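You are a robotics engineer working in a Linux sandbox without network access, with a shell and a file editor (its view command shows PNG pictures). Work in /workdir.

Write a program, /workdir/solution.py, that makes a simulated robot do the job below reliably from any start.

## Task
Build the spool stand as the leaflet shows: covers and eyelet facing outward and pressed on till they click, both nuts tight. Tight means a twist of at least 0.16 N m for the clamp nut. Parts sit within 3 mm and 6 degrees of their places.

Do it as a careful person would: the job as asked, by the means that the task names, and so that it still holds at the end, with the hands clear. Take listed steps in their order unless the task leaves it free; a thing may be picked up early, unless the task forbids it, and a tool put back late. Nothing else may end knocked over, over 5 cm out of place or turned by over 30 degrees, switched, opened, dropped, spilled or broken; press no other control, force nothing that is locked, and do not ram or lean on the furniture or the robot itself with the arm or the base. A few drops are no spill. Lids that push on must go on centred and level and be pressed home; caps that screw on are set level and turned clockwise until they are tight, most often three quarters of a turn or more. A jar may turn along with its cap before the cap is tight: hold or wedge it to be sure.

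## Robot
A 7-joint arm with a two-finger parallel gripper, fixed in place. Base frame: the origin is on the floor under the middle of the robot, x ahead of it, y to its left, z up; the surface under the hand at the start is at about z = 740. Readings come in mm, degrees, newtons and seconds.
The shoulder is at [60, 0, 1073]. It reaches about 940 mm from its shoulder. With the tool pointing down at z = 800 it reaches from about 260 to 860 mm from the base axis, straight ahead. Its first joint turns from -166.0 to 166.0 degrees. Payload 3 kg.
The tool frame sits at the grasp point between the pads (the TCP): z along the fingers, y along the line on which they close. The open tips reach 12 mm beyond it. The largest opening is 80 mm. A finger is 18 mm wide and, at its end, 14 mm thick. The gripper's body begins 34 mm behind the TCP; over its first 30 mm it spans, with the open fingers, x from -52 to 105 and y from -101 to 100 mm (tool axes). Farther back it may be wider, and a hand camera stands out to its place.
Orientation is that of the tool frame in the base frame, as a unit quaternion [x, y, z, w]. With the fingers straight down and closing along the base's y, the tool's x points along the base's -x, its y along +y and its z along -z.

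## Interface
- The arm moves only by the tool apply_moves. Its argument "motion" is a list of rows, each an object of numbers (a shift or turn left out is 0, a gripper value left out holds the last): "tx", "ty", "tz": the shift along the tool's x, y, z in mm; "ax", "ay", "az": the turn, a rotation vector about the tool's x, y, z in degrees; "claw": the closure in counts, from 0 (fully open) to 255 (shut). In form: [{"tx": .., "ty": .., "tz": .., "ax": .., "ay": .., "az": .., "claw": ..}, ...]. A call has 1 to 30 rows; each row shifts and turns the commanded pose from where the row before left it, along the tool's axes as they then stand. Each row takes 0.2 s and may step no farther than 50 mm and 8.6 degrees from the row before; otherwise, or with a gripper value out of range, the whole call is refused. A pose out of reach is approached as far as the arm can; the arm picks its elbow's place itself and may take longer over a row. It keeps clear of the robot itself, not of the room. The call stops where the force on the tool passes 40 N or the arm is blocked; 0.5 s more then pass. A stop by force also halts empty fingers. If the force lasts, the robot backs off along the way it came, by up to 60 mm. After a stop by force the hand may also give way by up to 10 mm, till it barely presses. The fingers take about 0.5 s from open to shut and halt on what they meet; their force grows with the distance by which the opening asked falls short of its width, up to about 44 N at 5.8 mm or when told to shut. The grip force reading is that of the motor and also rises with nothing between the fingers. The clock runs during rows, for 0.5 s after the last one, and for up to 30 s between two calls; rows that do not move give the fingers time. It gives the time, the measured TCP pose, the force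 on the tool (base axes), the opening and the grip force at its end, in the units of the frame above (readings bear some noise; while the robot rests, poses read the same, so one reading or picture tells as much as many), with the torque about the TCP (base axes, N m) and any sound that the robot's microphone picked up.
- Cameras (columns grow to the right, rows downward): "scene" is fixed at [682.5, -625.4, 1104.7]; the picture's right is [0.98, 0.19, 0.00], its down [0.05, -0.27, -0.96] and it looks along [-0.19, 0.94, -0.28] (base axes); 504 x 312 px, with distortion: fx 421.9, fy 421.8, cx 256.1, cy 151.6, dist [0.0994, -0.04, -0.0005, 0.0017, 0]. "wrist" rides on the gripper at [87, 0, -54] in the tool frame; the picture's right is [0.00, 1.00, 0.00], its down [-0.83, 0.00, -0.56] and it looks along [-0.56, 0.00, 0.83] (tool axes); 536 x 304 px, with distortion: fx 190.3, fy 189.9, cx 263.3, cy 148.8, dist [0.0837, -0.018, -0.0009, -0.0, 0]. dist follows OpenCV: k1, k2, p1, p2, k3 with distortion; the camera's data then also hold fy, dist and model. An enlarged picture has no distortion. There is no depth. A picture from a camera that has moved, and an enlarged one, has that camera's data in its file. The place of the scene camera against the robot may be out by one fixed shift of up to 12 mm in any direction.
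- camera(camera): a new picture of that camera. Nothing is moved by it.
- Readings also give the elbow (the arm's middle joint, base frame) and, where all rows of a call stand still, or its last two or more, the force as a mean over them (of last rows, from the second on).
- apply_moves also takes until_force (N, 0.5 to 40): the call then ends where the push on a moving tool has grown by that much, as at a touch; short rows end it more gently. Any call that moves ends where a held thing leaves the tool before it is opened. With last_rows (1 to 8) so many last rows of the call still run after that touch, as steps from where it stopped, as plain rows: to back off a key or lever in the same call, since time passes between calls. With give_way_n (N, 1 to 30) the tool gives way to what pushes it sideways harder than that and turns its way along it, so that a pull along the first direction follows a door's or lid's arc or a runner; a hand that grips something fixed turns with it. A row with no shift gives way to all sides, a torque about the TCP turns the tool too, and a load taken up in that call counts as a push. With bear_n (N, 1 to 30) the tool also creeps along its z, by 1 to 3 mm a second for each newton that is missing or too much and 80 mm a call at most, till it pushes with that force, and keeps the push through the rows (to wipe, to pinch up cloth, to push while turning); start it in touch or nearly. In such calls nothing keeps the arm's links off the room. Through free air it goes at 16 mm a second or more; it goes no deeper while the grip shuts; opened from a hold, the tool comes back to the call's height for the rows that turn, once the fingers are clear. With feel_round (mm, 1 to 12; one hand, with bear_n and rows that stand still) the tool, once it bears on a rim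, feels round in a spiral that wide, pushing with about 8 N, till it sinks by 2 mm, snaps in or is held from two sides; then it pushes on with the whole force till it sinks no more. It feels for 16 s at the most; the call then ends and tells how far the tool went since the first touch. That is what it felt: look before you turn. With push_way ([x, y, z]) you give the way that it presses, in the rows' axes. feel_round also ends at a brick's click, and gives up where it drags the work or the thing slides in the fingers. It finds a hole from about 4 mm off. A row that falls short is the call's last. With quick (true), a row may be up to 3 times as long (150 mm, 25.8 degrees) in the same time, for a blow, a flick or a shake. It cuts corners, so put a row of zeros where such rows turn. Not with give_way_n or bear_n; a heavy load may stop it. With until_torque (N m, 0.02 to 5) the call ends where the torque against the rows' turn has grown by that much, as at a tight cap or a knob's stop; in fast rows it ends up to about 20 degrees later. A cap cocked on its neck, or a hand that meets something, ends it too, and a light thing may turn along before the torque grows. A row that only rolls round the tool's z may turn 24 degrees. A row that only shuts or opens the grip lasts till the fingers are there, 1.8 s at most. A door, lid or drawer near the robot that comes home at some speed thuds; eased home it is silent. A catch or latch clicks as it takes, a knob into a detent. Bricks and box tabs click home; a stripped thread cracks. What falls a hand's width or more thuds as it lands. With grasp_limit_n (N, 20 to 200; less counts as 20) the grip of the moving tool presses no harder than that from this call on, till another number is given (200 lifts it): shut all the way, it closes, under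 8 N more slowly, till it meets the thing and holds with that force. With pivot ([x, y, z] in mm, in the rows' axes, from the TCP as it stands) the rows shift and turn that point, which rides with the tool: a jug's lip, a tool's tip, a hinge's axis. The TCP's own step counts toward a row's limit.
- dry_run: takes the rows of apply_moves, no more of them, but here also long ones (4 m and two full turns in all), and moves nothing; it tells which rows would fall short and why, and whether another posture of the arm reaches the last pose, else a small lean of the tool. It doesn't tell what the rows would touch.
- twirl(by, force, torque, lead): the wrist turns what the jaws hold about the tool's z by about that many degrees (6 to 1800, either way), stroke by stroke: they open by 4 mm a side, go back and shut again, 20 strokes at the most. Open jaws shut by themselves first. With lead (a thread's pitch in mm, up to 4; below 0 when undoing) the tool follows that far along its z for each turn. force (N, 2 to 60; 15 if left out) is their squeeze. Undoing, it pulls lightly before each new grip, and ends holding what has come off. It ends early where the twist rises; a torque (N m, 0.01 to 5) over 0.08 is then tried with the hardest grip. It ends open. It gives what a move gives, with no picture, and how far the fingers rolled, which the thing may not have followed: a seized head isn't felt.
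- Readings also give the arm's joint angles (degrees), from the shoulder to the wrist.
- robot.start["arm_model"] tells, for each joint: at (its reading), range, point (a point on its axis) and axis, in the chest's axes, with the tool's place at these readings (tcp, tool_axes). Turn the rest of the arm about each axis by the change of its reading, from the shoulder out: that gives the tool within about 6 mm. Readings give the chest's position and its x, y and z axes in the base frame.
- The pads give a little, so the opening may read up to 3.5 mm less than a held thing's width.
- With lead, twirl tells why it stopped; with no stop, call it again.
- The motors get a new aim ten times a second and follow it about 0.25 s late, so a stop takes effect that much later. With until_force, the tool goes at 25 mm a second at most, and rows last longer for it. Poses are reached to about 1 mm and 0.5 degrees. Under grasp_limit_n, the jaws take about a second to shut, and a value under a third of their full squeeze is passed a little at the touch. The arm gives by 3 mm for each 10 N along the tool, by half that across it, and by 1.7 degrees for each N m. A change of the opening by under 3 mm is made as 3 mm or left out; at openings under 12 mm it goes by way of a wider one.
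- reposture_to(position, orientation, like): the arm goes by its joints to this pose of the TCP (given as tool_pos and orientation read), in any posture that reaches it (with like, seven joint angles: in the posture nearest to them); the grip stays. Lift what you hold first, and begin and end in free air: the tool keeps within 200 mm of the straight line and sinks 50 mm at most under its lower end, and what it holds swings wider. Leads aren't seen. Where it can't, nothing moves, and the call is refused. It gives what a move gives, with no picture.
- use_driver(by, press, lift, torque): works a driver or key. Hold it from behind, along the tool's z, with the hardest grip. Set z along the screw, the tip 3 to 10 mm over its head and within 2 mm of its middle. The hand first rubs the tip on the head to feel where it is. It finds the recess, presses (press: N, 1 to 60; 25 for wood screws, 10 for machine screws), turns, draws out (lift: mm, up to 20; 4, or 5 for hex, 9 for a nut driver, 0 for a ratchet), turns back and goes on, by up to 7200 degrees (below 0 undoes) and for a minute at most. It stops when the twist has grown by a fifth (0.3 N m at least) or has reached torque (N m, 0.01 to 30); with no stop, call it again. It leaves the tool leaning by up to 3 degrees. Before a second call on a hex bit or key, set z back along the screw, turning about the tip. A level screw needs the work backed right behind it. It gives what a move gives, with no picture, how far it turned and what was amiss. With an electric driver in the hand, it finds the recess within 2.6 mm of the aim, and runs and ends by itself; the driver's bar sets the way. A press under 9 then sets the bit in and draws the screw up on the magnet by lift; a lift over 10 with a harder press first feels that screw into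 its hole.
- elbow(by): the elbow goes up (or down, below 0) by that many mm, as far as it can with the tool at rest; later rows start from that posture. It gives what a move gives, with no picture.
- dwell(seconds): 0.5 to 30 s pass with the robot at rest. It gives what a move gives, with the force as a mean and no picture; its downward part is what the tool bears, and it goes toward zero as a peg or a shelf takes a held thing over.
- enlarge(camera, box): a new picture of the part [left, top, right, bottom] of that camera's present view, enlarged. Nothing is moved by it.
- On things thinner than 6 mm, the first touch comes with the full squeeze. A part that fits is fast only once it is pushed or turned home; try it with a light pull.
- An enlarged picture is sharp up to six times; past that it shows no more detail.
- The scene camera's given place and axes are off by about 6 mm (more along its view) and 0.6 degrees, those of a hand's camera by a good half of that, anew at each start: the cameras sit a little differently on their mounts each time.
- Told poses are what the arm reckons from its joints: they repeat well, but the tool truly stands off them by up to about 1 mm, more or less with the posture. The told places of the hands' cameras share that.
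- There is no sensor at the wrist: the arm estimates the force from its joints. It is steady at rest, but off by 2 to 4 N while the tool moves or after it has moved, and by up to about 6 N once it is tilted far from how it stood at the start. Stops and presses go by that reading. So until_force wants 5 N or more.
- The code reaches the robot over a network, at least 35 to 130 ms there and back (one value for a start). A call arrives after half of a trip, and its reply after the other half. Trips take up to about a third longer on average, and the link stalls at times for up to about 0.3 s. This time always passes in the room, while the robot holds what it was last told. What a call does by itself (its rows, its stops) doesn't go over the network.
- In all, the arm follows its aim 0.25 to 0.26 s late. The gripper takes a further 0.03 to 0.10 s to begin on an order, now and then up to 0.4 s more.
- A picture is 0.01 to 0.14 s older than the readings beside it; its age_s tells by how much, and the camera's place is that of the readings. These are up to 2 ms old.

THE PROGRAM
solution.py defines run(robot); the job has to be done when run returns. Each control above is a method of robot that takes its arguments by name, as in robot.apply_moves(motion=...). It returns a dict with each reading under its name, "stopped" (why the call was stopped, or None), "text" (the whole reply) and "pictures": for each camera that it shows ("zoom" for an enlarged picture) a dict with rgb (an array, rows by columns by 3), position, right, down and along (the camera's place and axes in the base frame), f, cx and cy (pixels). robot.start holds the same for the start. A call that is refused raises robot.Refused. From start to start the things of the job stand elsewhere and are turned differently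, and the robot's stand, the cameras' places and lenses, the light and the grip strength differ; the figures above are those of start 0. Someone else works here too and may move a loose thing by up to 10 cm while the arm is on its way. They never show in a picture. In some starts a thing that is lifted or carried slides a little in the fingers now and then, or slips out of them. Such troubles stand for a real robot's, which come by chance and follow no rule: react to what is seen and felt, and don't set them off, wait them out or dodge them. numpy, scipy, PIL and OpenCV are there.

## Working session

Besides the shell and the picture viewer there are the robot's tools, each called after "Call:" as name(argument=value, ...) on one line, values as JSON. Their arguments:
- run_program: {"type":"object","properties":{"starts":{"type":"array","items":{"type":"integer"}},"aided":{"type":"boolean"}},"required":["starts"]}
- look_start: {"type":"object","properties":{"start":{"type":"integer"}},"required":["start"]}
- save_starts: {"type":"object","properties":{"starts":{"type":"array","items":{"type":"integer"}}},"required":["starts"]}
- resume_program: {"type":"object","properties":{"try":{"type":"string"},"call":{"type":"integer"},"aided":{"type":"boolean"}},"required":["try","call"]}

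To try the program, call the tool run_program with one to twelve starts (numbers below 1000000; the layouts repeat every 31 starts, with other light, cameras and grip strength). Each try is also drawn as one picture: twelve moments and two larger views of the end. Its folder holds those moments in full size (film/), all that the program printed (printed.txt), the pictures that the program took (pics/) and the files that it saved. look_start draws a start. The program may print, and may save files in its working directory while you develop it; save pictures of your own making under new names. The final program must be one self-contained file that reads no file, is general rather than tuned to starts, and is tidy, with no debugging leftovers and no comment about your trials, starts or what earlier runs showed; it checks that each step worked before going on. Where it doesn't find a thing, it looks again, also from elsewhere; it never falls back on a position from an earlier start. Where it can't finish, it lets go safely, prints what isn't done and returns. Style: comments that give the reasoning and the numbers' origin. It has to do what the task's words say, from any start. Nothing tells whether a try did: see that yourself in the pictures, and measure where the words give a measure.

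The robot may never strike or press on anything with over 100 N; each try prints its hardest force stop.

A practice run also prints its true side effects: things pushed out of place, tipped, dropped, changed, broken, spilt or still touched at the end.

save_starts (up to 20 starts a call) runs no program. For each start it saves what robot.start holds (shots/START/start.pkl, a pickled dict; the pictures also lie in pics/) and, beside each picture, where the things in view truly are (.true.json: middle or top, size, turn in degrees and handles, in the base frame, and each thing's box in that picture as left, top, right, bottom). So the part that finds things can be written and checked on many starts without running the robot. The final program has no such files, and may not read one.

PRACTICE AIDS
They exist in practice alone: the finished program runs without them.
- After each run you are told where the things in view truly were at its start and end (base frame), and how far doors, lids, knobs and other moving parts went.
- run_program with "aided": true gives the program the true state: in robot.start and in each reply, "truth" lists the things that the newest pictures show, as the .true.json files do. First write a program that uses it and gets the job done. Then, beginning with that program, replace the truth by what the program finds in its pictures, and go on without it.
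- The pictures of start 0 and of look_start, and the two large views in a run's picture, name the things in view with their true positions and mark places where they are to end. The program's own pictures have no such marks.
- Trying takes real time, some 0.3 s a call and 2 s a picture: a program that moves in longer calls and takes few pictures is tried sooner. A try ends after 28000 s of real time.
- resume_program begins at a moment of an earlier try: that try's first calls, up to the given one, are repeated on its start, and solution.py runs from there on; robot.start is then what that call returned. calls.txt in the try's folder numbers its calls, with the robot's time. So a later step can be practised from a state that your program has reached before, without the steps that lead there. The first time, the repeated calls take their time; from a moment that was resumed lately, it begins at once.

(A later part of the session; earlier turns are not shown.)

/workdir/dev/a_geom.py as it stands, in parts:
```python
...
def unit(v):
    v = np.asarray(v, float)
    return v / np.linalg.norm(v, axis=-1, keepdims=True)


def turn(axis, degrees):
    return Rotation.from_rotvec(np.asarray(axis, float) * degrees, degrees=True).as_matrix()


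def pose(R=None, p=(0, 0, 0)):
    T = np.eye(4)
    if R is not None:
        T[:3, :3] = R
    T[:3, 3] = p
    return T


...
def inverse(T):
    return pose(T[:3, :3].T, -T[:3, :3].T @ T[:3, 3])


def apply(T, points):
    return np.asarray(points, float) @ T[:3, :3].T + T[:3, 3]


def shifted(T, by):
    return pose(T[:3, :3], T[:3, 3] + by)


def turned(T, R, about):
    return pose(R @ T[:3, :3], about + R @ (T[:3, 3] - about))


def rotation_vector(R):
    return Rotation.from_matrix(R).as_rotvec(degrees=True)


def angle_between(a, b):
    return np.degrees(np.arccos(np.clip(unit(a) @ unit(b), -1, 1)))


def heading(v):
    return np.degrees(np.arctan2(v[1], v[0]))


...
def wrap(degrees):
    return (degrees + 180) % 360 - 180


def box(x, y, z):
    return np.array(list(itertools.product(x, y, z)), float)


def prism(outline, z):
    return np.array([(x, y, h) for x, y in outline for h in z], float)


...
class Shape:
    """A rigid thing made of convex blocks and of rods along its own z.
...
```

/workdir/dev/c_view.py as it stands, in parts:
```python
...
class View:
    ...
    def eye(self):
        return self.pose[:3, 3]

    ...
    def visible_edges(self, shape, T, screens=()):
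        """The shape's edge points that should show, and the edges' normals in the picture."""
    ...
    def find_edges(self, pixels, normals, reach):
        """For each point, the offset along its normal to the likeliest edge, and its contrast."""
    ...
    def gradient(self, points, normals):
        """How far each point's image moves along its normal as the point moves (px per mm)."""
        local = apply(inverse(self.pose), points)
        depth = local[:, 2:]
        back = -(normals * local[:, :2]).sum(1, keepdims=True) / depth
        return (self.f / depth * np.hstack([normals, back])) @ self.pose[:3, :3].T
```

Call:
run_program(starts=[0])

```text
start 0: the program ran to its end; ended at 62 s after 47 calls; force stops 1, the hardest at 45 N; side effects: none; picture: runs/008_start0/film.png
truly, at the start (base frame, mm): spool stand base middle [524.0, 289.0, 767.0], turned -55.0 degrees; roller rail middle [425.0, 604.0, 756.0], turned 61.0 degrees; roller bearing middle [363.0, 364.0, 755.0], turned -46.0 degrees; roller bearing middle [325.0, 404.0, 755.0], turned -46.0 degrees; roller rail middle [833.0, 216.0, 754.0], turned -130.0 degrees; roller bearing middle [598.0, 108.0, 755.0], turned -38.0 degrees; roller bearing middle [642.0, 74.0, 755.0], turned -38.0 degrees; clamp bar middle [631.0, 3.0, 758.0], turned -38.0 degrees; filament guide middle [251.0, 391.0, 753.0], turned 44.0 degrees; rail cover middle [351.0, 477.0, 760.0], turned -46.0 degrees; clamp nut middle [429.0, 408.0, 754.0], turned -157.0 degrees; rail cover middle [712.0, 108.0, 760.0], turned -38.0 degrees; clamp nut middle [770.0, 17.0, 754.0], turned 28.0 degrees; guide eyelet middle [283.0, 343.0, 756.0], turned 71.0 degrees; stand clamp board middle [700.0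, 92.0, 748.0], turned -38.0 degrees
truly, at the end (base frame, mm): spool stand base middle [521.0, 287.0, 767.0], turned -55.0 degrees; roller rail middle [425.0, 604.0, 756.0], turned 61.0 degrees; roller bearing middle [363.0, 364.0, 755.0], turned -46.0 degrees; roller bearing middle [325.0, 404.0, 755.0], turned -46.0 degrees; roller rail middle [833.0, 216.0, 754.0], turned -130.0 degrees; roller bearing middle [598.0, 108.0, 755.0], turned -38.0 degrees; roller bearing middle [642.0, 74.0, 755.0], turned -38.0 degrees; clamp bar middle [631.0, 3.0, 758.0], turned -38.0 degrees; filament guide middle [251.0, 391.0, 753.0], turned 44.0 degrees; rail cover middle [351.0, 477.0, 760.0], turned -46.0 degrees; clamp nut middle [429.0, 408.0, 754.0], turned -157.0 degrees; rail cover middle [714.0, 108.0, 760.0], turned -38.0 degrees; clamp nut middle [770.0, 17.0, 754.0], turned 28.0 degrees; guide eyelet middle [283.0, 343.0, 756.0], turned 71.0 degrees; stand rail board middle [337.0, 463.0, 748.0], turned -46.0 degrees; stand clamp board middle [700.0, 92.0, 748.0], turned -38.0 degrees
he tool changed by as much as was asked; the commanded pose now lies on the row's line, as far along as the tool got
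touch 30.4 [659.6, 170.8, 794.5] [0.7, -2.0, 0.1] [0.08, -0.07, -0.19] 0.0 0.0 [-13.9, 59.4, 28.9, 77.5, 6.9, 79.7, -136.0] stopped in row 3: the force on the tool changed by as much as was asked; the commanded pose now lies on the row's line, as far along as the tool got
tilt 40.1 [659.2, 169.6, 830.5] [1.3, 1.3, -1.5] [0.07, -0.12, 0.1] 0.0 0.1 [-0.7, 67.8, 6.5, 54.7, 33.8, 109.4, 37.7] None
[[-0.34  0.61 -0.72]
 [ 0.26  0.79  0.55]
 [ 0.9   0.   -0.43]]
tilt 41.1 [659.7, 170.3, 791.9] [1.0, -0.9, -2.3] [0.3, 0.06, -0.14] 0.0 0.1 [-0.6, 73.6, 6.7, 49.9, 33.5, 108.8, 37.7] None
STOP stopped in row 6: the force on the tool changed by as much as was asked; the commanded pose now lies on the row's line, as far along as the tool got
touch 42.8 [660.9, 170.2, 789.9] [0.7, -0.4, -0.8] [0.23, -0.1, -0.12] 0.0 0.1 [-0.5, 74.1, 6.7, 49.2, 33.4, 108.8, 37.9] stopped in row 6: the force on the tool changed by as much as was asked; the commanded pose now lies on the row's line, as far along as the tool got
push 52.1 [469.4, 250.8, 766.3] [7.9, 5.1, -1.4] [0.15, 0.09, -0.01] 0.0 0.0 [23.3, 25.9, 6.4, 139.2, -10.4, 14.9, 4.1] None
claw0 55.5 [474.5, 253.9, 900.4] [-0.2, -0.6, -2.0] [0.09, -0.05, -0.03] 79.9 0.0 [19.4, 5.9, 11.9, 140.1, -1.7, 34.0, -2.5] None
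claw60 56.5 [474.5, 253.9, 900.4] [-0.2, -0.7, -2.0] [0.09, -0.05, -0.03] 60.9 0.1 [19.4, 5.9, 11.9, 140.1, -1.7, 34.0, -2.4] None
claw120 57.6 [474.5, 253.9, 900.4] [-0.3, -0.6, -2.0] [0.08, -0.07, -0.03] 42.8 0.0 [19.4, 5.9, 11.9, 140.1, -1.7, 34.0, -2.4] None
claw180 58.6 [474.5, 253.9, 900.4] [-0.3, -0.6, -2.0] [0.08, -0.05, -0.02] 23.8 0.1 [19.4, 5.9, 11.9, 140.1, -1.7, 34.0, -2.5] None
claw220 59.6 [474.5, 253.9, 900.4] [-0.3, -0.6, -2.0] [0.09, -0.06, -0.02] 10.9 0.1 [19.4, 5.9, 11.9, 140.1, -1.7, 34.0, -2.4] None
claw230 60.9 [474.5, 253.9, 900.4] [-0.2, -0.7, -2.1] [0.09, -0.04, -0.02] 8.2 0.0 [19.4, 5.9, 11.9, 140.1, -1.7, 34.0, -2.4] None
claw240 62.2 [474.5, 253.9, 900.4] [-0.3, -0.6, -2.0] [0.09, -0.06, -0.01] 5.4 0.0 [19.4, 5.9, 11.9, 140.1, -1.7, 34.0, -2.4] None
{'stopped': None, 'text': 'would fall short: row 1 (row 1: the arm is stretched; short by 179.0 mm and 0.0 degrees; no clear posture reaches the last pose from here)', 'would fall short': 'row 1 (row 1: the arm is stretched; short by 179.0 mm and 0.0 degrees; no clear posture reaches the last pose from here)', 'pictures': {}}
```

```bash
cd /workdir; cut -c1-260 runs/008_start0/printed.txt | head -52
```

```text
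up 2.2 [700.0, 20.0, 801.0] [0.2, -0.5, -0.9] [0.06, 0.0, -0.08] 0.0 33.8 [2.9, 38.3, -1.2, 105.7, 1.3, 36.2, -39.1] None
near 3.2 [700.2, 20.1, 767.4] [0.1, -0.3, -1.7] [0.06, -0.07, 0.1] 0.0 34.1 [2.8, 42.3, -1.0, 104.6, 1.3, 33.1, -39.0] None
STOP stopped in row 11: the force on the tool changed by as much as was asked; the commanded pose now lies on the row's line, as far along as the tool got
touch 6.0 [700.2, 19.8, 760.9] [0.1, -0.1, -0.6] [0.01, 0.01, 0.05] 0.0 33.9 [2.7, 43.2, -0.9, 104.3, 1.3, 32.5, -39.0] stopped in row 11: the force on the tool changed by as much as was asked; the commanded pose now lies on the row's line, as far along as the
t: 6.0
tool_pos: [700.2, 19.8, 760.9]
orientation: [-0.342, 0.94, 0.0, 0.0]
ft_force: [0.1, -0.1, -0.6]
wrist_torque: [0.01, 0.01, 0.05]
opening: 0.0
grasp_force: 33.9
joint angles: [2.7, 43.2, -0.9, 104.3, 1.3, 32.5, -39.0]
elbow: [336.0, 12.2, 1247.0]
joints allow a turn about the tool's z of: [190.0, -200.0]
chest position: [0.0, -0.1, 1073.0]
chest axes: [[1.0, 0.0, 0.0], [0.0, 1.0, 0.0], [0.0, 0.0, 1.0]]
stopped in row 11: the force on the tool changed by as much as was asked; the commanded pose now lies on the row's line, as far along as the tool got
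zero 7.2 [700.3, 19.8, 760.9] [0.5, -0.2, -1.0] [0.03, -0.01, 0.04] 0.0 33.8 [2.7, 43.2, -0.9, 104.3, 1.3, 32.5, -39.0] None
zero 8.4 [700.3, 19.8, 760.9] [0.5, -0.1, -1.1] [0.01, 0.0, 0.05] 0.0 33.6 [2.7, 43.2, -0.9, 104.3, 1.3, 32.5, -39.0] None
1mm 9.2 [700.3, 19.8, 760.9] [-0.1, -0.1, 1.4] [0.04, 0.0, 0.05] 0.0 33.7 [2.7, 43.2, -0.9, 104.3, 1.3, 32.5, -39.0] None
1mm 10.0 [700.4, 19.8, 760.9] [-0.9, -0.2, 3.7] [0.04, 0.01, 0.03] 0.0 34.5 [2.7, 43.2, -0.9, 104.3, 1.3, 32.5, -39.1] None
1mm 10.8 [700.5, 19.8, 760.9] [-1.8, -0.2, 5.7] [0.03, 0.05, 0.05] 0.0 33.4 [2.7, 43.2, -0.9, 104.2, 1.3, 32.5, -39.1] None
zero 12.1 [700.5, 19.8, 760.9] [-1.8, -0.2, 5.6] [0.04, 0.05, 0.03] 0.0 33.9 [2.7, 43.2, -0.9, 104.2, 1.3, 32.5, -39.1] None
zero 13.3 [700.5, 19.8, 760.9] [-1.7, -0.2, 5.6] [0.04, 0.04, 0.04] 0.0 34.1 [2.7, 43.2, -0.9, 104.2, 1.3, 32.5, -39.1] None
-1mm 14.1 [700.5, 19.8, 760.9] [-0.9, -0.2, 3.7] [0.03, 0.02, 0.04] 0.0 34.4 [2.7, 43.2, -0.9, 104.2, 1.3, 32.5, -39.0] None
-1mm 14.9 [700.5, 19.8, 760.9] [0.1, -0.1, 1.5] [0.05, -0.01, 0.02] 0.0 33.9 [2.7, 43.2, -0.9, 104.2, 1.3, 32.5, -39.0] None
-1mm 15.7 [700.3, 19.8, 760.9] [0.3, -0.1, -0.3] [0.03, 0.0, 0.06] 0.0 34.1 [2.7, 43.2, -0.9, 104.3, 1.2, 32.6, -39.0] None
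-1mm 16.5 [700.3, 19.8, 761.9] [0.5, -0.2, -2.0] [0.0, 0.0, -0.02] 0.0 34.1 [2.7, 43.0, -0.9, 104.3, 1.2, 32.6, -39.0] None
-1mm 17.4 [700.2, 20.1, 762.8] [0.3, -0.3, -2.4] [-0.01, 0.04, -0.09] 0.0 34.0 [2.7, 42.9, -0.9, 104.4, 1.2, 32.7, -39.0] None
-1mm 18.2 [700.3, 19.9, 763.9] [0.4, -0.1, -3.0] [0.06, 0.0, -0.11] 0.0 33.5 [2.7, 42.8, -0.9, 104.4, 1.2, 32.8, -39.0] None
.3mm 19.0 [700.3, 19.9, 763.7] [0.4, -0.1, -3.0] [0.05, -0.01, -0.1] 0.0 34.0 [2.7, 42.8, -0.9, 104.4, 1.2, 32.8, -39.0] None
.3mm 19.8 [700.3, 19.9, 763.7] [0.4, -0.1, -3.0] [0.07, 0.01, -0.09] 0.0 33.9 [2.7, 42.8, -0.9, 104.4, 1.2, 32.8, -39.0] None
.3mm 20.6 [699.4, 19.6, 764.0] [0.5, 0.0, -2.9] [0.09, 0.02, -0.11] 0.0 33.9 [2.7, 42.6, -0.9, 104.7, 1.2, 32.6, -39.0] None
tilt 28.1 [659.8, 169.8, 830.8] [2.4, -1.0, -0.9] [0.15, 0.15, -0.08] 0.0 34.0 [-14.9, 55.7, 29.8, 78.9, 7.9, 82.0, -135.2] None
[[ 0.56 -0.62 -0.56]
 [-0.43 -0.79  0.44]
 [-0.71 -0.   -0.7 ]]
STOP stopped in row 1: the force on the tool passed its limit at 45 N (the readings are from after the stop); the commanded pose is now the measured one
tilt 29.2 [659.3, 170.9, 794.5] [1.6, -1.2, 0.3] [0.13, -0.17, 0.01] 0.0 0.0 [-13.9, 59.4, 28.9, 77.6, 6.9, 79.7, -136.0] stopped in row 1: the force on the tool passed its limit at 45 N (the readings are from after the stop); the commanded pose is now the mea
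STOP stopped in row 3: the force on the tool changed by as much as was asked; the commanded pose now lies on the row's line, as far along as the tool got
touch 30.4 [659.6, 170.8, 794.5] [0.7, -2.0, 0.1] [0.08, -0.07, -0.19] 0.0 0.0 [-13.9, 59.4, 28.9, 77.5, 6.9, 79.7, -136.0] stopped in row 3: the force on the tool changed by as much as was asked; the commanded pose now lies on the row's line, as far along as 
tilt 40.1 [659.2, 169.6, 830.5] [1.3, 1.3, -1.5] [0.07, -0.12, 0.1] 0.0 0.1 [-0.7, 67.8, 6.5, 54.7, 33.8, 109.4, 37.7] None
[[-0.34  0.61 -0.72]
 [ 0.26  0.79  0.55]
 [ 0.9   0.   -0.43]]
tilt 41.1 [659.7, 170.3, 791.9] [1.0, -0.9, -2.3] [0.3, 0.06, -0.14] 0.0 0.1 [-0.6, 73.6, 6.7, 49.9, 33.5, 108.8, 37.7] None
STOP stopped in row 6: the force on the tool changed by as much as was asked; the commanded pose now lies on the row's line, as far along as the tool got
touch 42.8 [660.9, 170.2, 789.9] [0.7, -0.4, -0.8] [0.23, -0.1, -0.12] 0.0 0.1 [-0.5, 74.1, 6.7, 49.2, 33.4, 108.8, 37.9] stopped in row 6: the force on the tool changed by as much as was asked; the commanded pose now lies on the row's line, as far along as th
push 52.1 [469.4, 250.8, 766.3] [7.9, 5.1, -1.4] [0.15, 0.09, -0.01] 0.0 0.0 [23.3, 25.9, 6.4, 139.2, -10.4, 14.9, 4.1] None
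claw0 55.5 [474.5, 253.9, 900.4] [-0.2, -0.6, -2.0] [0.09, -0.05, -0.03] 79.9 0.0 [19.4, 5.9, 11.9, 140.1, -1.7, 34.0, -2.5] None
claw60 56.5 [474.5, 253.9, 900.4] [-0.2, -0.7, -2.0] [0.09, -0.05, -0.03] 60.9 0.1 [19.4, 5.9, 11.9, 140.1, -1.7, 34.0, -2.4] None
claw120 57.6 [474.5, 253.9, 900.4] [-0.3, -0.6, -2.0] [0.08, -0.07, -0.03] 42.8 0.0 [19.4, 5.9, 11.9, 140.1, -1.7, 34.0, -2.4] None
```

```bash
cd /workdir/dev; cat > b_shapes.py <<'E'
from a_geom import *  # build:drop


# ---------------------------------------------------------------- the things
# All sizes were measured by fitting these models to enlarged pictures (to about 0.2 mm).
# A part's own frame is that of the part lying face up: x along it, z out of its face, and y
# the way that points up once it is built in.

def mirrored(blocks):
    return list(blocks) + [b * (-1, 1, 1) for b in blocks]


def side_plate(y, thick):
    """The outline that rails and covers share: two lobes, and a notch for the bar between."""
    z = (0, thick)
    slope = [(8.6, y + 13.2), (30.2, y + 13.2), (30.2, y + 33.4), (8.6, y + 20.4)]
    return mirrored([box((30.2, 57), (y, y + 35.3), z), prism(slope, z)]) + [
        box((-30.2, 30.2), (y, y + 13.2), z)]


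def socket(x, y, a, b):
    """A pocket of 2a by 2b on the base: walls of 4 mm, with a 1.2 mm chamfer at the mouth."""
    wall = [(0, 8), (4, 8), (4, 20), (1.2, 20), (0, 18.8)]
    return [np.array([(x + (i * (a + d)), y + j * (b + d), z) for d, z in wall for i, j in side])
            for side in (((1, 1), (1, -1)), ((-1, 1), (-1, -1)),
                         ((1, 1), (-1, 1)), ((1, -1), (-1, -1)))]


def rounded(a, b, r):
    return [(i * (a - r + r * np.cos(t)), j * (b - r + r * np.sin(t)))
            for i in (-1, 1) for j in (-1, 1) for t in np.linspace(0, np.pi / 2, 6)]


PIN_X, PIN_Y, PIN_TIP = 42, 33.9, 18    # the rail's pins
SLOT_X, POST_X, SOCKET_Y = 28.35, 68, -82.1
PLATE, SHOULDER, STUD_TOP = 8, 34.5, 54.4    # heights on the base
BOARD_THICK, FIXTURE = 8, 9    # a board, and the tallest rest on it

BASE = Shape(
    [prism(rounded(85, 100, 12), (0, PLATE))] + socket(SLOT_X, 0, 7.3, 30.4)
    + socket(-SLOT_X, 0, 7.3, 30.4) + socket(0, SOCKET_Y, 8.4, 5.4),
    [(s * POST_X, 0, *rod) for s in (-1, 1)
     for rod in ((6.05, PLATE, SHOULDER), (2.9, SHOULDER, STUD_TOP - 0.4))], step=3)
RAIL = Shape(
    side_plate(12.4, 4.8) + [box((-30, 30), (0.2, 12.1), (0, 13.9)),
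                             box((-28, 28), (12.1, 23.9), (0, 13.3))],
    [(s * PIN_X, PIN_Y, 3.85, 4.8, PIN_TIP - 1) for s in (-1, 1)],
    [(s * PIN_X, PIN_Y, 2.9, PIN_TIP) for s in (-1, 1)])
COVER = Shape(side_plate(0, 5), [(s * PIN_X, 21.5, 7.95, 5, 7.5) for s in (-1, 1)],
              [(s * PIN_X, 21.5, 4.6, 0) for s in (-1, 1)])
BAR = Shape([box((-79, 79), (-7.9, 7.9), (0, 8))],
            rings=[(s * POST_X, 0, 3.6, z) for s in (-1, 1) for z in (0, 8)])
GUIDE = Shape([box((-8, 8), (0.3, 12), (0.1, 10)), box((-10.9, 10.9), (12, 36), (0.1, 10))],
              [(0, 45, 11.9, 0.1, 9.85)], [(0, 45, 6.2, 10), (0, 45, 2, 0)], step=1.3)
EYELET = Shape(rods=[(0, 0, 4.9, 0.3, 7.1), (0, 0, 7.93, 7.1, 15.8)],
               rings=[(0, 0, 3.46, 16)], step=1)
NUT = Shape(rods=[(0, 0, 7, 0, 3), (0, 0, 11.75, 3, 13)],
            rings=[(0, 0, 3.3, z) for z in (0, 13)], step=1)
BEARING = Shape(rods=[(0, 0, 10.9, 0.25, 6.75)],
                rings=[(0, 0, r, z) for r in (9.26, 5.72) for z in (0, 7)], step=1)
BOARD = Shape([box((-130, 130), (-150, 150), (0, BOARD_THICK))], step=8)
LEAFLET = Shape([np.array([(x, y + d, z) for x in (-210, 210) for y, z in ((0, 0), (140, 265))
                           for d in (0, 2)])], step=8)

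# The hand in the tool frame: the figures of the data sheet, filled in from pictures of it.
TIP, PAD, FINGER = 12.4, 8.75, 14.7    # beyond the TCP; half the pad's width; the tip's thickness


def finger_blocks(opening):
    w = opening / 2
    pad = [(PAD - 2.5, TIP), (PAD, TIP - 2.5), (PAD, -5.5)]
    tip = [(s * x, w + y, z) for x, z in pad for s in (-1, 1) for y in (0, FINGER)]
    shank = [(s * x, w + y, z) for s in (-1, 1) for x, y, z in (
        (PAD, 8, -5.5), (PAD, FINGER, -5.5), (10, 26, -22.5), (10.5, 26, -34), (10.5, 11, -34))]
    return [np.array(b) * (1, s, 1) for b in (tip, shank) for s in (-1, 1)]


HAND_BLOCKS = [
    np.vstack([box((-x, x), (-y, y), (z,)) for x, y, z in (
        (18, 96, -34), (22, 102, -42), (31, 102, -110))]),
    box((-52, -28), (-16, 16), (-82, -44.5)),
    np.array([(x, y, z) for y in (-15, 15)
              for x, z in ((76, -63), (96, -50), (110, -71), (91, -84), (28, -95))]),
    box((-55, 55), (-100, 100), (-190, -110))]
E
cat >> c_view.py <<'E'


def fit(shape, start, views, sigma, reaches=(3, 2, 1.2, 0.7, 0.5), screens=(), frame=np.eye(3)):
    """Moves the shape from start until its edges lie on those in the views.

    sigma: how far start may be off (mm along, then degrees about, the axes of frame).
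    reaches: how far edges are sought in each round (mm).
    Returns the pose and the share of the edges that were found where the pose puts them.
    """
    both = np.kron(np.eye(2), frame)
    prior = both @ np.diag((np.asarray(sigma, float) * np.repeat([1, np.pi / 180], 3)) ** -2) @ both.T
    T, moved = start, np.zeros(6)
    for reach in reaches:
        centre = apply(T, shape.middle)
        normal, pull = prior.copy(), -prior @ moved
        for view in views:
            points, slope, miss, weight, _ = measure(view, shape, T, reach, screens)
            rows = np.hstack([slope, np.cross(points - centre, slope)])
            normal += rows.T @ (rows * weight[:, None])
            pull += rows.T @ (weight * miss)
        step = np.linalg.solve(normal, pull)
        moved += step
        T = shifted(turned(T, Rotation.from_rotvec(step[3:]).as_matrix(), centre), step[:3])
    return T, match(shape, T, views, screens)


def measure(view, shape, T, reach, screens=()):
    """Edge points, how their misses change with position, the misses (mm), weights and hits."""
    local, pixels, normals = view.visible_edges(shape, T, screens)
    points = apply(T, local)
    if len(points) < 6:
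        return points[:0], points[:0], np.zeros(0), np.zeros(0), np.zeros(0, bool)
    scale = view.f / np.median(apply(inverse(view.pose), points)[:, 2])
    width = max(2.0, reach * scale)
    offset, contrast = view.find_edges(pixels, normals, width)
    # Neighbouring points share the model's errors, so each counts as good to 0.4 mm only.
    error = max(0.4, 0.7 / scale)
    weight = (contrast > 2.5) * contrast / (contrast + 8) / (1 + (offset / (0.35 * width)) ** 2)
    hits = (contrast > 2.5) & (abs(offset) < max(0.9, 0.3 * scale))
    return points, view.gradient(points, normals) / scale, offset / scale, weight / error ** 2, hits


def match(shape, T, views, screens=()):
    hits = np.concatenate([measure(v, shape, T, 0.5, screens)[4] for v in views])
    return hits.mean() if len(hits) >= 20 else 0.0
E
cat > d_arm.py <<'E'
from b_shapes import *  # build:drop


# ---------------------------------------------------------------- the arm

DOWN = np.diag([-1.0, 1, -1])


def upright(yaw):
    """The tool pointing down, its camera looking out toward the heading yaw."""
    return turn(Z, yaw) @ DOWN


def lean_and_yaw(R):
    """Splits an orientation into a lean from the vertical (rotation vector) and a yaw."""
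    axis = np.cross(-Z, R[:, 2])
    lean = axis * angle_between(-Z, R[:, 2]) / max(np.linalg.norm(axis), 1e-9)
    return lean, heading(-(turn(lean, -1) @ R)[:, 0])


class Kinematics:
    """The arm's told model, solved for many tool poses at once."""

    def __init__(self, start):
        model = start["arm_model"]
        chest = pose(np.array(start["chest axes"]).T, start["chest position"])
        self.at = np.array(model["at"], float)
        self.low, self.high = np.array(model["range"], float).T
        self.points = apply(chest, model["point"])
        self.axes = unit(model["axis"]) @ chest[:3, :3].T
        self.tool = chest @ pose(np.array(model["tool_axes"]).T, model["tcp"])
        self.shoulder = self.points[1]

    def forward(self, q):
        R, p = np.tile(np.eye(3), (len(q), 1, 1)), np.zeros((len(q), 3))
        points, directions = [], []
        for point, axis, angle in zip(self.points, self.axes, (q - self.at).T):
            points.append(R @ point + p)
            directions.append(R @ axis)
            R = R @ Rotation.from_rotvec(np.outer(angle, axis), degrees=True).as_matrix()
            p = points[-1] - R @ point
        return (R @ self.tool[:3, :3], R @ self.tool[:3, 3] + p,
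                np.stack(points, 1), np.stack(directions, 1))

    def solve(self, poses):
        """Joint angles with the elbow up, the degrees they have to spare, and the wrist's place."""
        poses = np.reshape(poses, (-1, 4, 4))
        goal_R, goal_p = poses[:, :3, :3], poses[:, :3, 3]
        out = goal_p - 150 * goal_R[:, :, 2] - self.shoulder
        swing = np.degrees(np.arctan2(out[:, 1], out[:, 0]))
        side = goal_R[:, :, 1]
        q = np.tile([0.0, 35, 0, 105, 0, 40, 0], (len(poses), 1))
        q[:, 0] = swing
        q[:, 6] = swing - np.degrees(np.arctan2(-side[:, 0], side[:, 1]))
        for i in range(28):
            R, p, points, directions = self.forward(q)
            # Turns are weighed as the 200 mm from wrist to TCP make them move.
            miss = np.hstack([goal_p - p, 200 * Rotation.from_matrix(
                goal_R @ R.transpose(0, 2, 1)).as_rotvec()])
            J = np.concatenate([np.cross(directions, p[:, None] - points), 200 * directions], 2)
            home = np.zeros_like(q)
            home[:, 2] = -0.3 * np.radians(q[:, 2]) * (i < 20)
            square = J.transpose(0, 2, 1) @ J + 300 * np.eye(6)
            rest = miss - np.einsum("nj,njk->nk", home, J)
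            step = np.degrees(home + (J @ np.linalg.solve(square, rest[..., None]))[..., 0])
            q += step / np.maximum(1, abs(step).max(1, keepdims=True) / 15)
        middle = (self.low[6] + self.high[6]) / 2
        q[:, 6] = middle + wrap(q[:, 6] - middle)
        # The elbow reads 27 degrees when it is straight.
        low = np.maximum(self.low, [-999, -999, -999, 27, -999, -999, -999])
        spare = np.minimum(q - low, self.high - q).min(1)
        spare[np.linalg.norm(miss, axis=1) > 1.5] = -99
        return q, spare, points[:, 4]


class Arm:
    """Moves the tool and keeps its newest readings."""

    def __init__(self, robot):
        self.robot = robot
        self.kinematics = Kinematics(robot.start)
        self.heard = ""
        self.read(robot.start)

    def read(self, reply):
        self.reply = reply
        self.pose = pose(Rotation.from_quat(reply["orientation"]).as_matrix(), reply["tool_pos"])
        self.force = np.array(reply["ft_force"])
        self.torque = np.array(reply["wrist_torque"])
        self.joints = np.array(reply["joint angles"])
        self.opening = reply["opening"]
        self.squeeze = reply["grasp_force"]
        self.heard += " ".join(l for l in reply["text"].lower().splitlines() if "sound" in l)
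        return not reply["stopped"]

    @property
    def place(self):
        return self.pose[:3, 3]

    def send(self, rows, **options):
        for i in range(0, len(rows), 30):
            if not self.read(self.robot.apply_moves(motion=rows[i:i + 30], **options)):
                return False
        return True

    def follow(self, poses, step=45.0, opening=None, still=0, **options):
        """Goes through the poses in straight legs; False where the move was stopped."""
        rows, here = [], self.pose
        for goal in poses:
            shift = goal[:3, 3] - here[:3, 3]
            spin = rotation_vector(here[:3, :3].T @ goal[:3, :3])
            n = max(1, int(np.ceil(max(np.linalg.norm(shift) / step, np.linalg.norm(spin) / 8.3))))
            for k in range(n):
                local = (here[:3, :3] @ turn(spin, k / n)).T @ shift
                rows.append(dict(zip(("tx", "ty", "tz", "ax", "ay", "az"),
                                     map(float, np.r_[local, spin] / n))))
            here = goal
        if opening is not None:
            rows[0]["claw"] = self.counts(opening)
        return self.send(rows + [{"tz": 0}] * still, **options)

    def nudge(self, by, **options):
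        """Shifts the commanded pose, whatever the tool lags behind it."""
        return self.follow([shifted(self.pose, by)], **options)

    def settle(self, goal, within=0.3, tries=4):
        """Works off the up to 1 mm by which the joints' friction leaves the tool short."""
        for _ in range(tries):
            spin = rotation_vector(goal[:3, :3] @ self.pose[:3, :3].T)
            if np.linalg.norm(goal[:3, 3] - self.place) < within and np.linalg.norm(spin) < within:
                break
            self.follow([goal])

    @staticmethod
    def counts(opening):
        return int(np.clip(round(255 * (1 - opening / 80)), 0, 255))

    def jaws(self, opening, **options):
        self.send([{"claw": self.counts(opening)}], **options)
        return self.opening

    def sweep_to(self, goal):
        """Poses from here to goal that turn the wrist the way round its last joint allows."""
        q = self.kinematics.solve(goal)[0][0]
        (lean0, yaw0), (lean1, yaw1) = (lean_and_yaw(T[:3, :3]) for T in (self.pose, goal))
        needed = (q - self.joints) @ (1, 0, 0.7, 0, -0.7, 0, -1)
        spin = needed + wrap(yaw1 - yaw0 - needed)
        shift = goal[:3, 3] - self.place
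        n = int(np.ceil(max(np.linalg.norm(shift) / 44, 0.5,
                            np.hypot(spin, np.linalg.norm(lean1 - lean0)) / 7.9)))
        return [pose(turn(lean0 + (lean1 - lean0) * t, 1) @ upright(yaw0 + spin * t),
                     self.place + shift * t) for t in np.arange(1, n + 1) / n]
E
cat > build.py <<'E'
import sys,re
out=[]
for f in sys.argv[1:]:
    s=open('/workdir/dev/'+f).read()
    s=''.join(l for l in s.splitlines(True) if '# build:drop' not in l)
    out.append(s.strip('\n')+'\n')
open('/workdir/solution.py','w').write('\n\n'.join(out))
E
cat > e3.py <<'E'
import pickle
def snap(robot,box):
    return robot.enlarge(camera='wrist',box=[float(b) for b in box])['pictures']['zoom']
def run(robot):
    a=Arm(robot); D={'start':{k:v for k,v in robot.start.items() if k!='pictures'},'views':[],'fingers':[]}
    def go(T,**k):
        a.follow(a.sweep_to(T),still=1,**k)
        q,sp,_=a.kinematics.solve(T)
        print((a.place-T[:3,3]).round(1),rotation_vector(a.pose[:3,:3]@T[:3,:3].T).round(2),a.joints,q[0].round(0),sp.round(0))
    for az in (5,35,65):
        go(pose(upright(az)@turn(Y,12),turn(Z,az)@[560,0,1030]))
        D['views'].append((a.pose,[snap(robot,b) for b in ([0,0,536,304],[50,0,318,152],[218,0,486,152],[50,90,318,242],[218,90,486,242])]))
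    for az,op in ((35,80),(35,40),(35,12)):
        T=pose(upright(az),turn(Z,az)@[500,0,900+op])
        go(T,opening=op)
        for i in range(5):
            a.follow([T]); print('   ',(a.place-T[:3,3]).round(1),rotation_vector(a.pose[:3,:3]@T[:3,:3].T).round(2))
        D['fingers'].append((a.pose,a.opening,[snap(robot,[263+s*(op/2+7)*2.05-50,195,263+s*(op/2+7)*2.05+50,252]) for s in (-1,1)]))
    pickle.dump(D,open('survey.pkl','wb'))
E
python3 build.py a_geom.py b_shapes.py c_view.py d_arm.py e3.py; cd ..; time python3 -c "
import pickle,time
from solution import *
s=pickle.load(open('shots/0/start.pkl','rb'))
K=Kinematics(s); t=time.time()
print(K.solve(pose(upright(40),[700,20,768])),time.time()-t)
print(K.solve(pose(upright(-38)@turn(Y,65),[660,170,830])))
t=time.time();q,sp,_=K.solve([pose(upright(0),[x,0,800]) for x in np.linspace(800,870,1000)]);print(time.time()-t,sp[::60].round())
"
```

```text
(array([[ 1.81962707e+00,  4.22250787e+01,  7.86285177e-04,
         1.04670237e+02, -1.67071032e-03,  3.31091954e+01,
        -3.81878639e+01]]), array([56.7749213]), array([[612.06160877,  17.31325715, 975.01242854]])) 0.008803367614746094
(array([[  2.03335276,  67.83151197,   1.20687313,  54.32334677,
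         38.30105404, 110.65877858,  36.5719481 ]]), array([27.32334677]), array([[752.08590401,  31.60183435, 981.49184587]]))
0.19484639167785645 [ 45.  44.  43.  42.  41.  40.  38.  36.  33.  31.  28.  26.  22.  19.
  14.   6. -99.]
real	0m1.204s
user	0m1.013s
sys	0m0.202s
```

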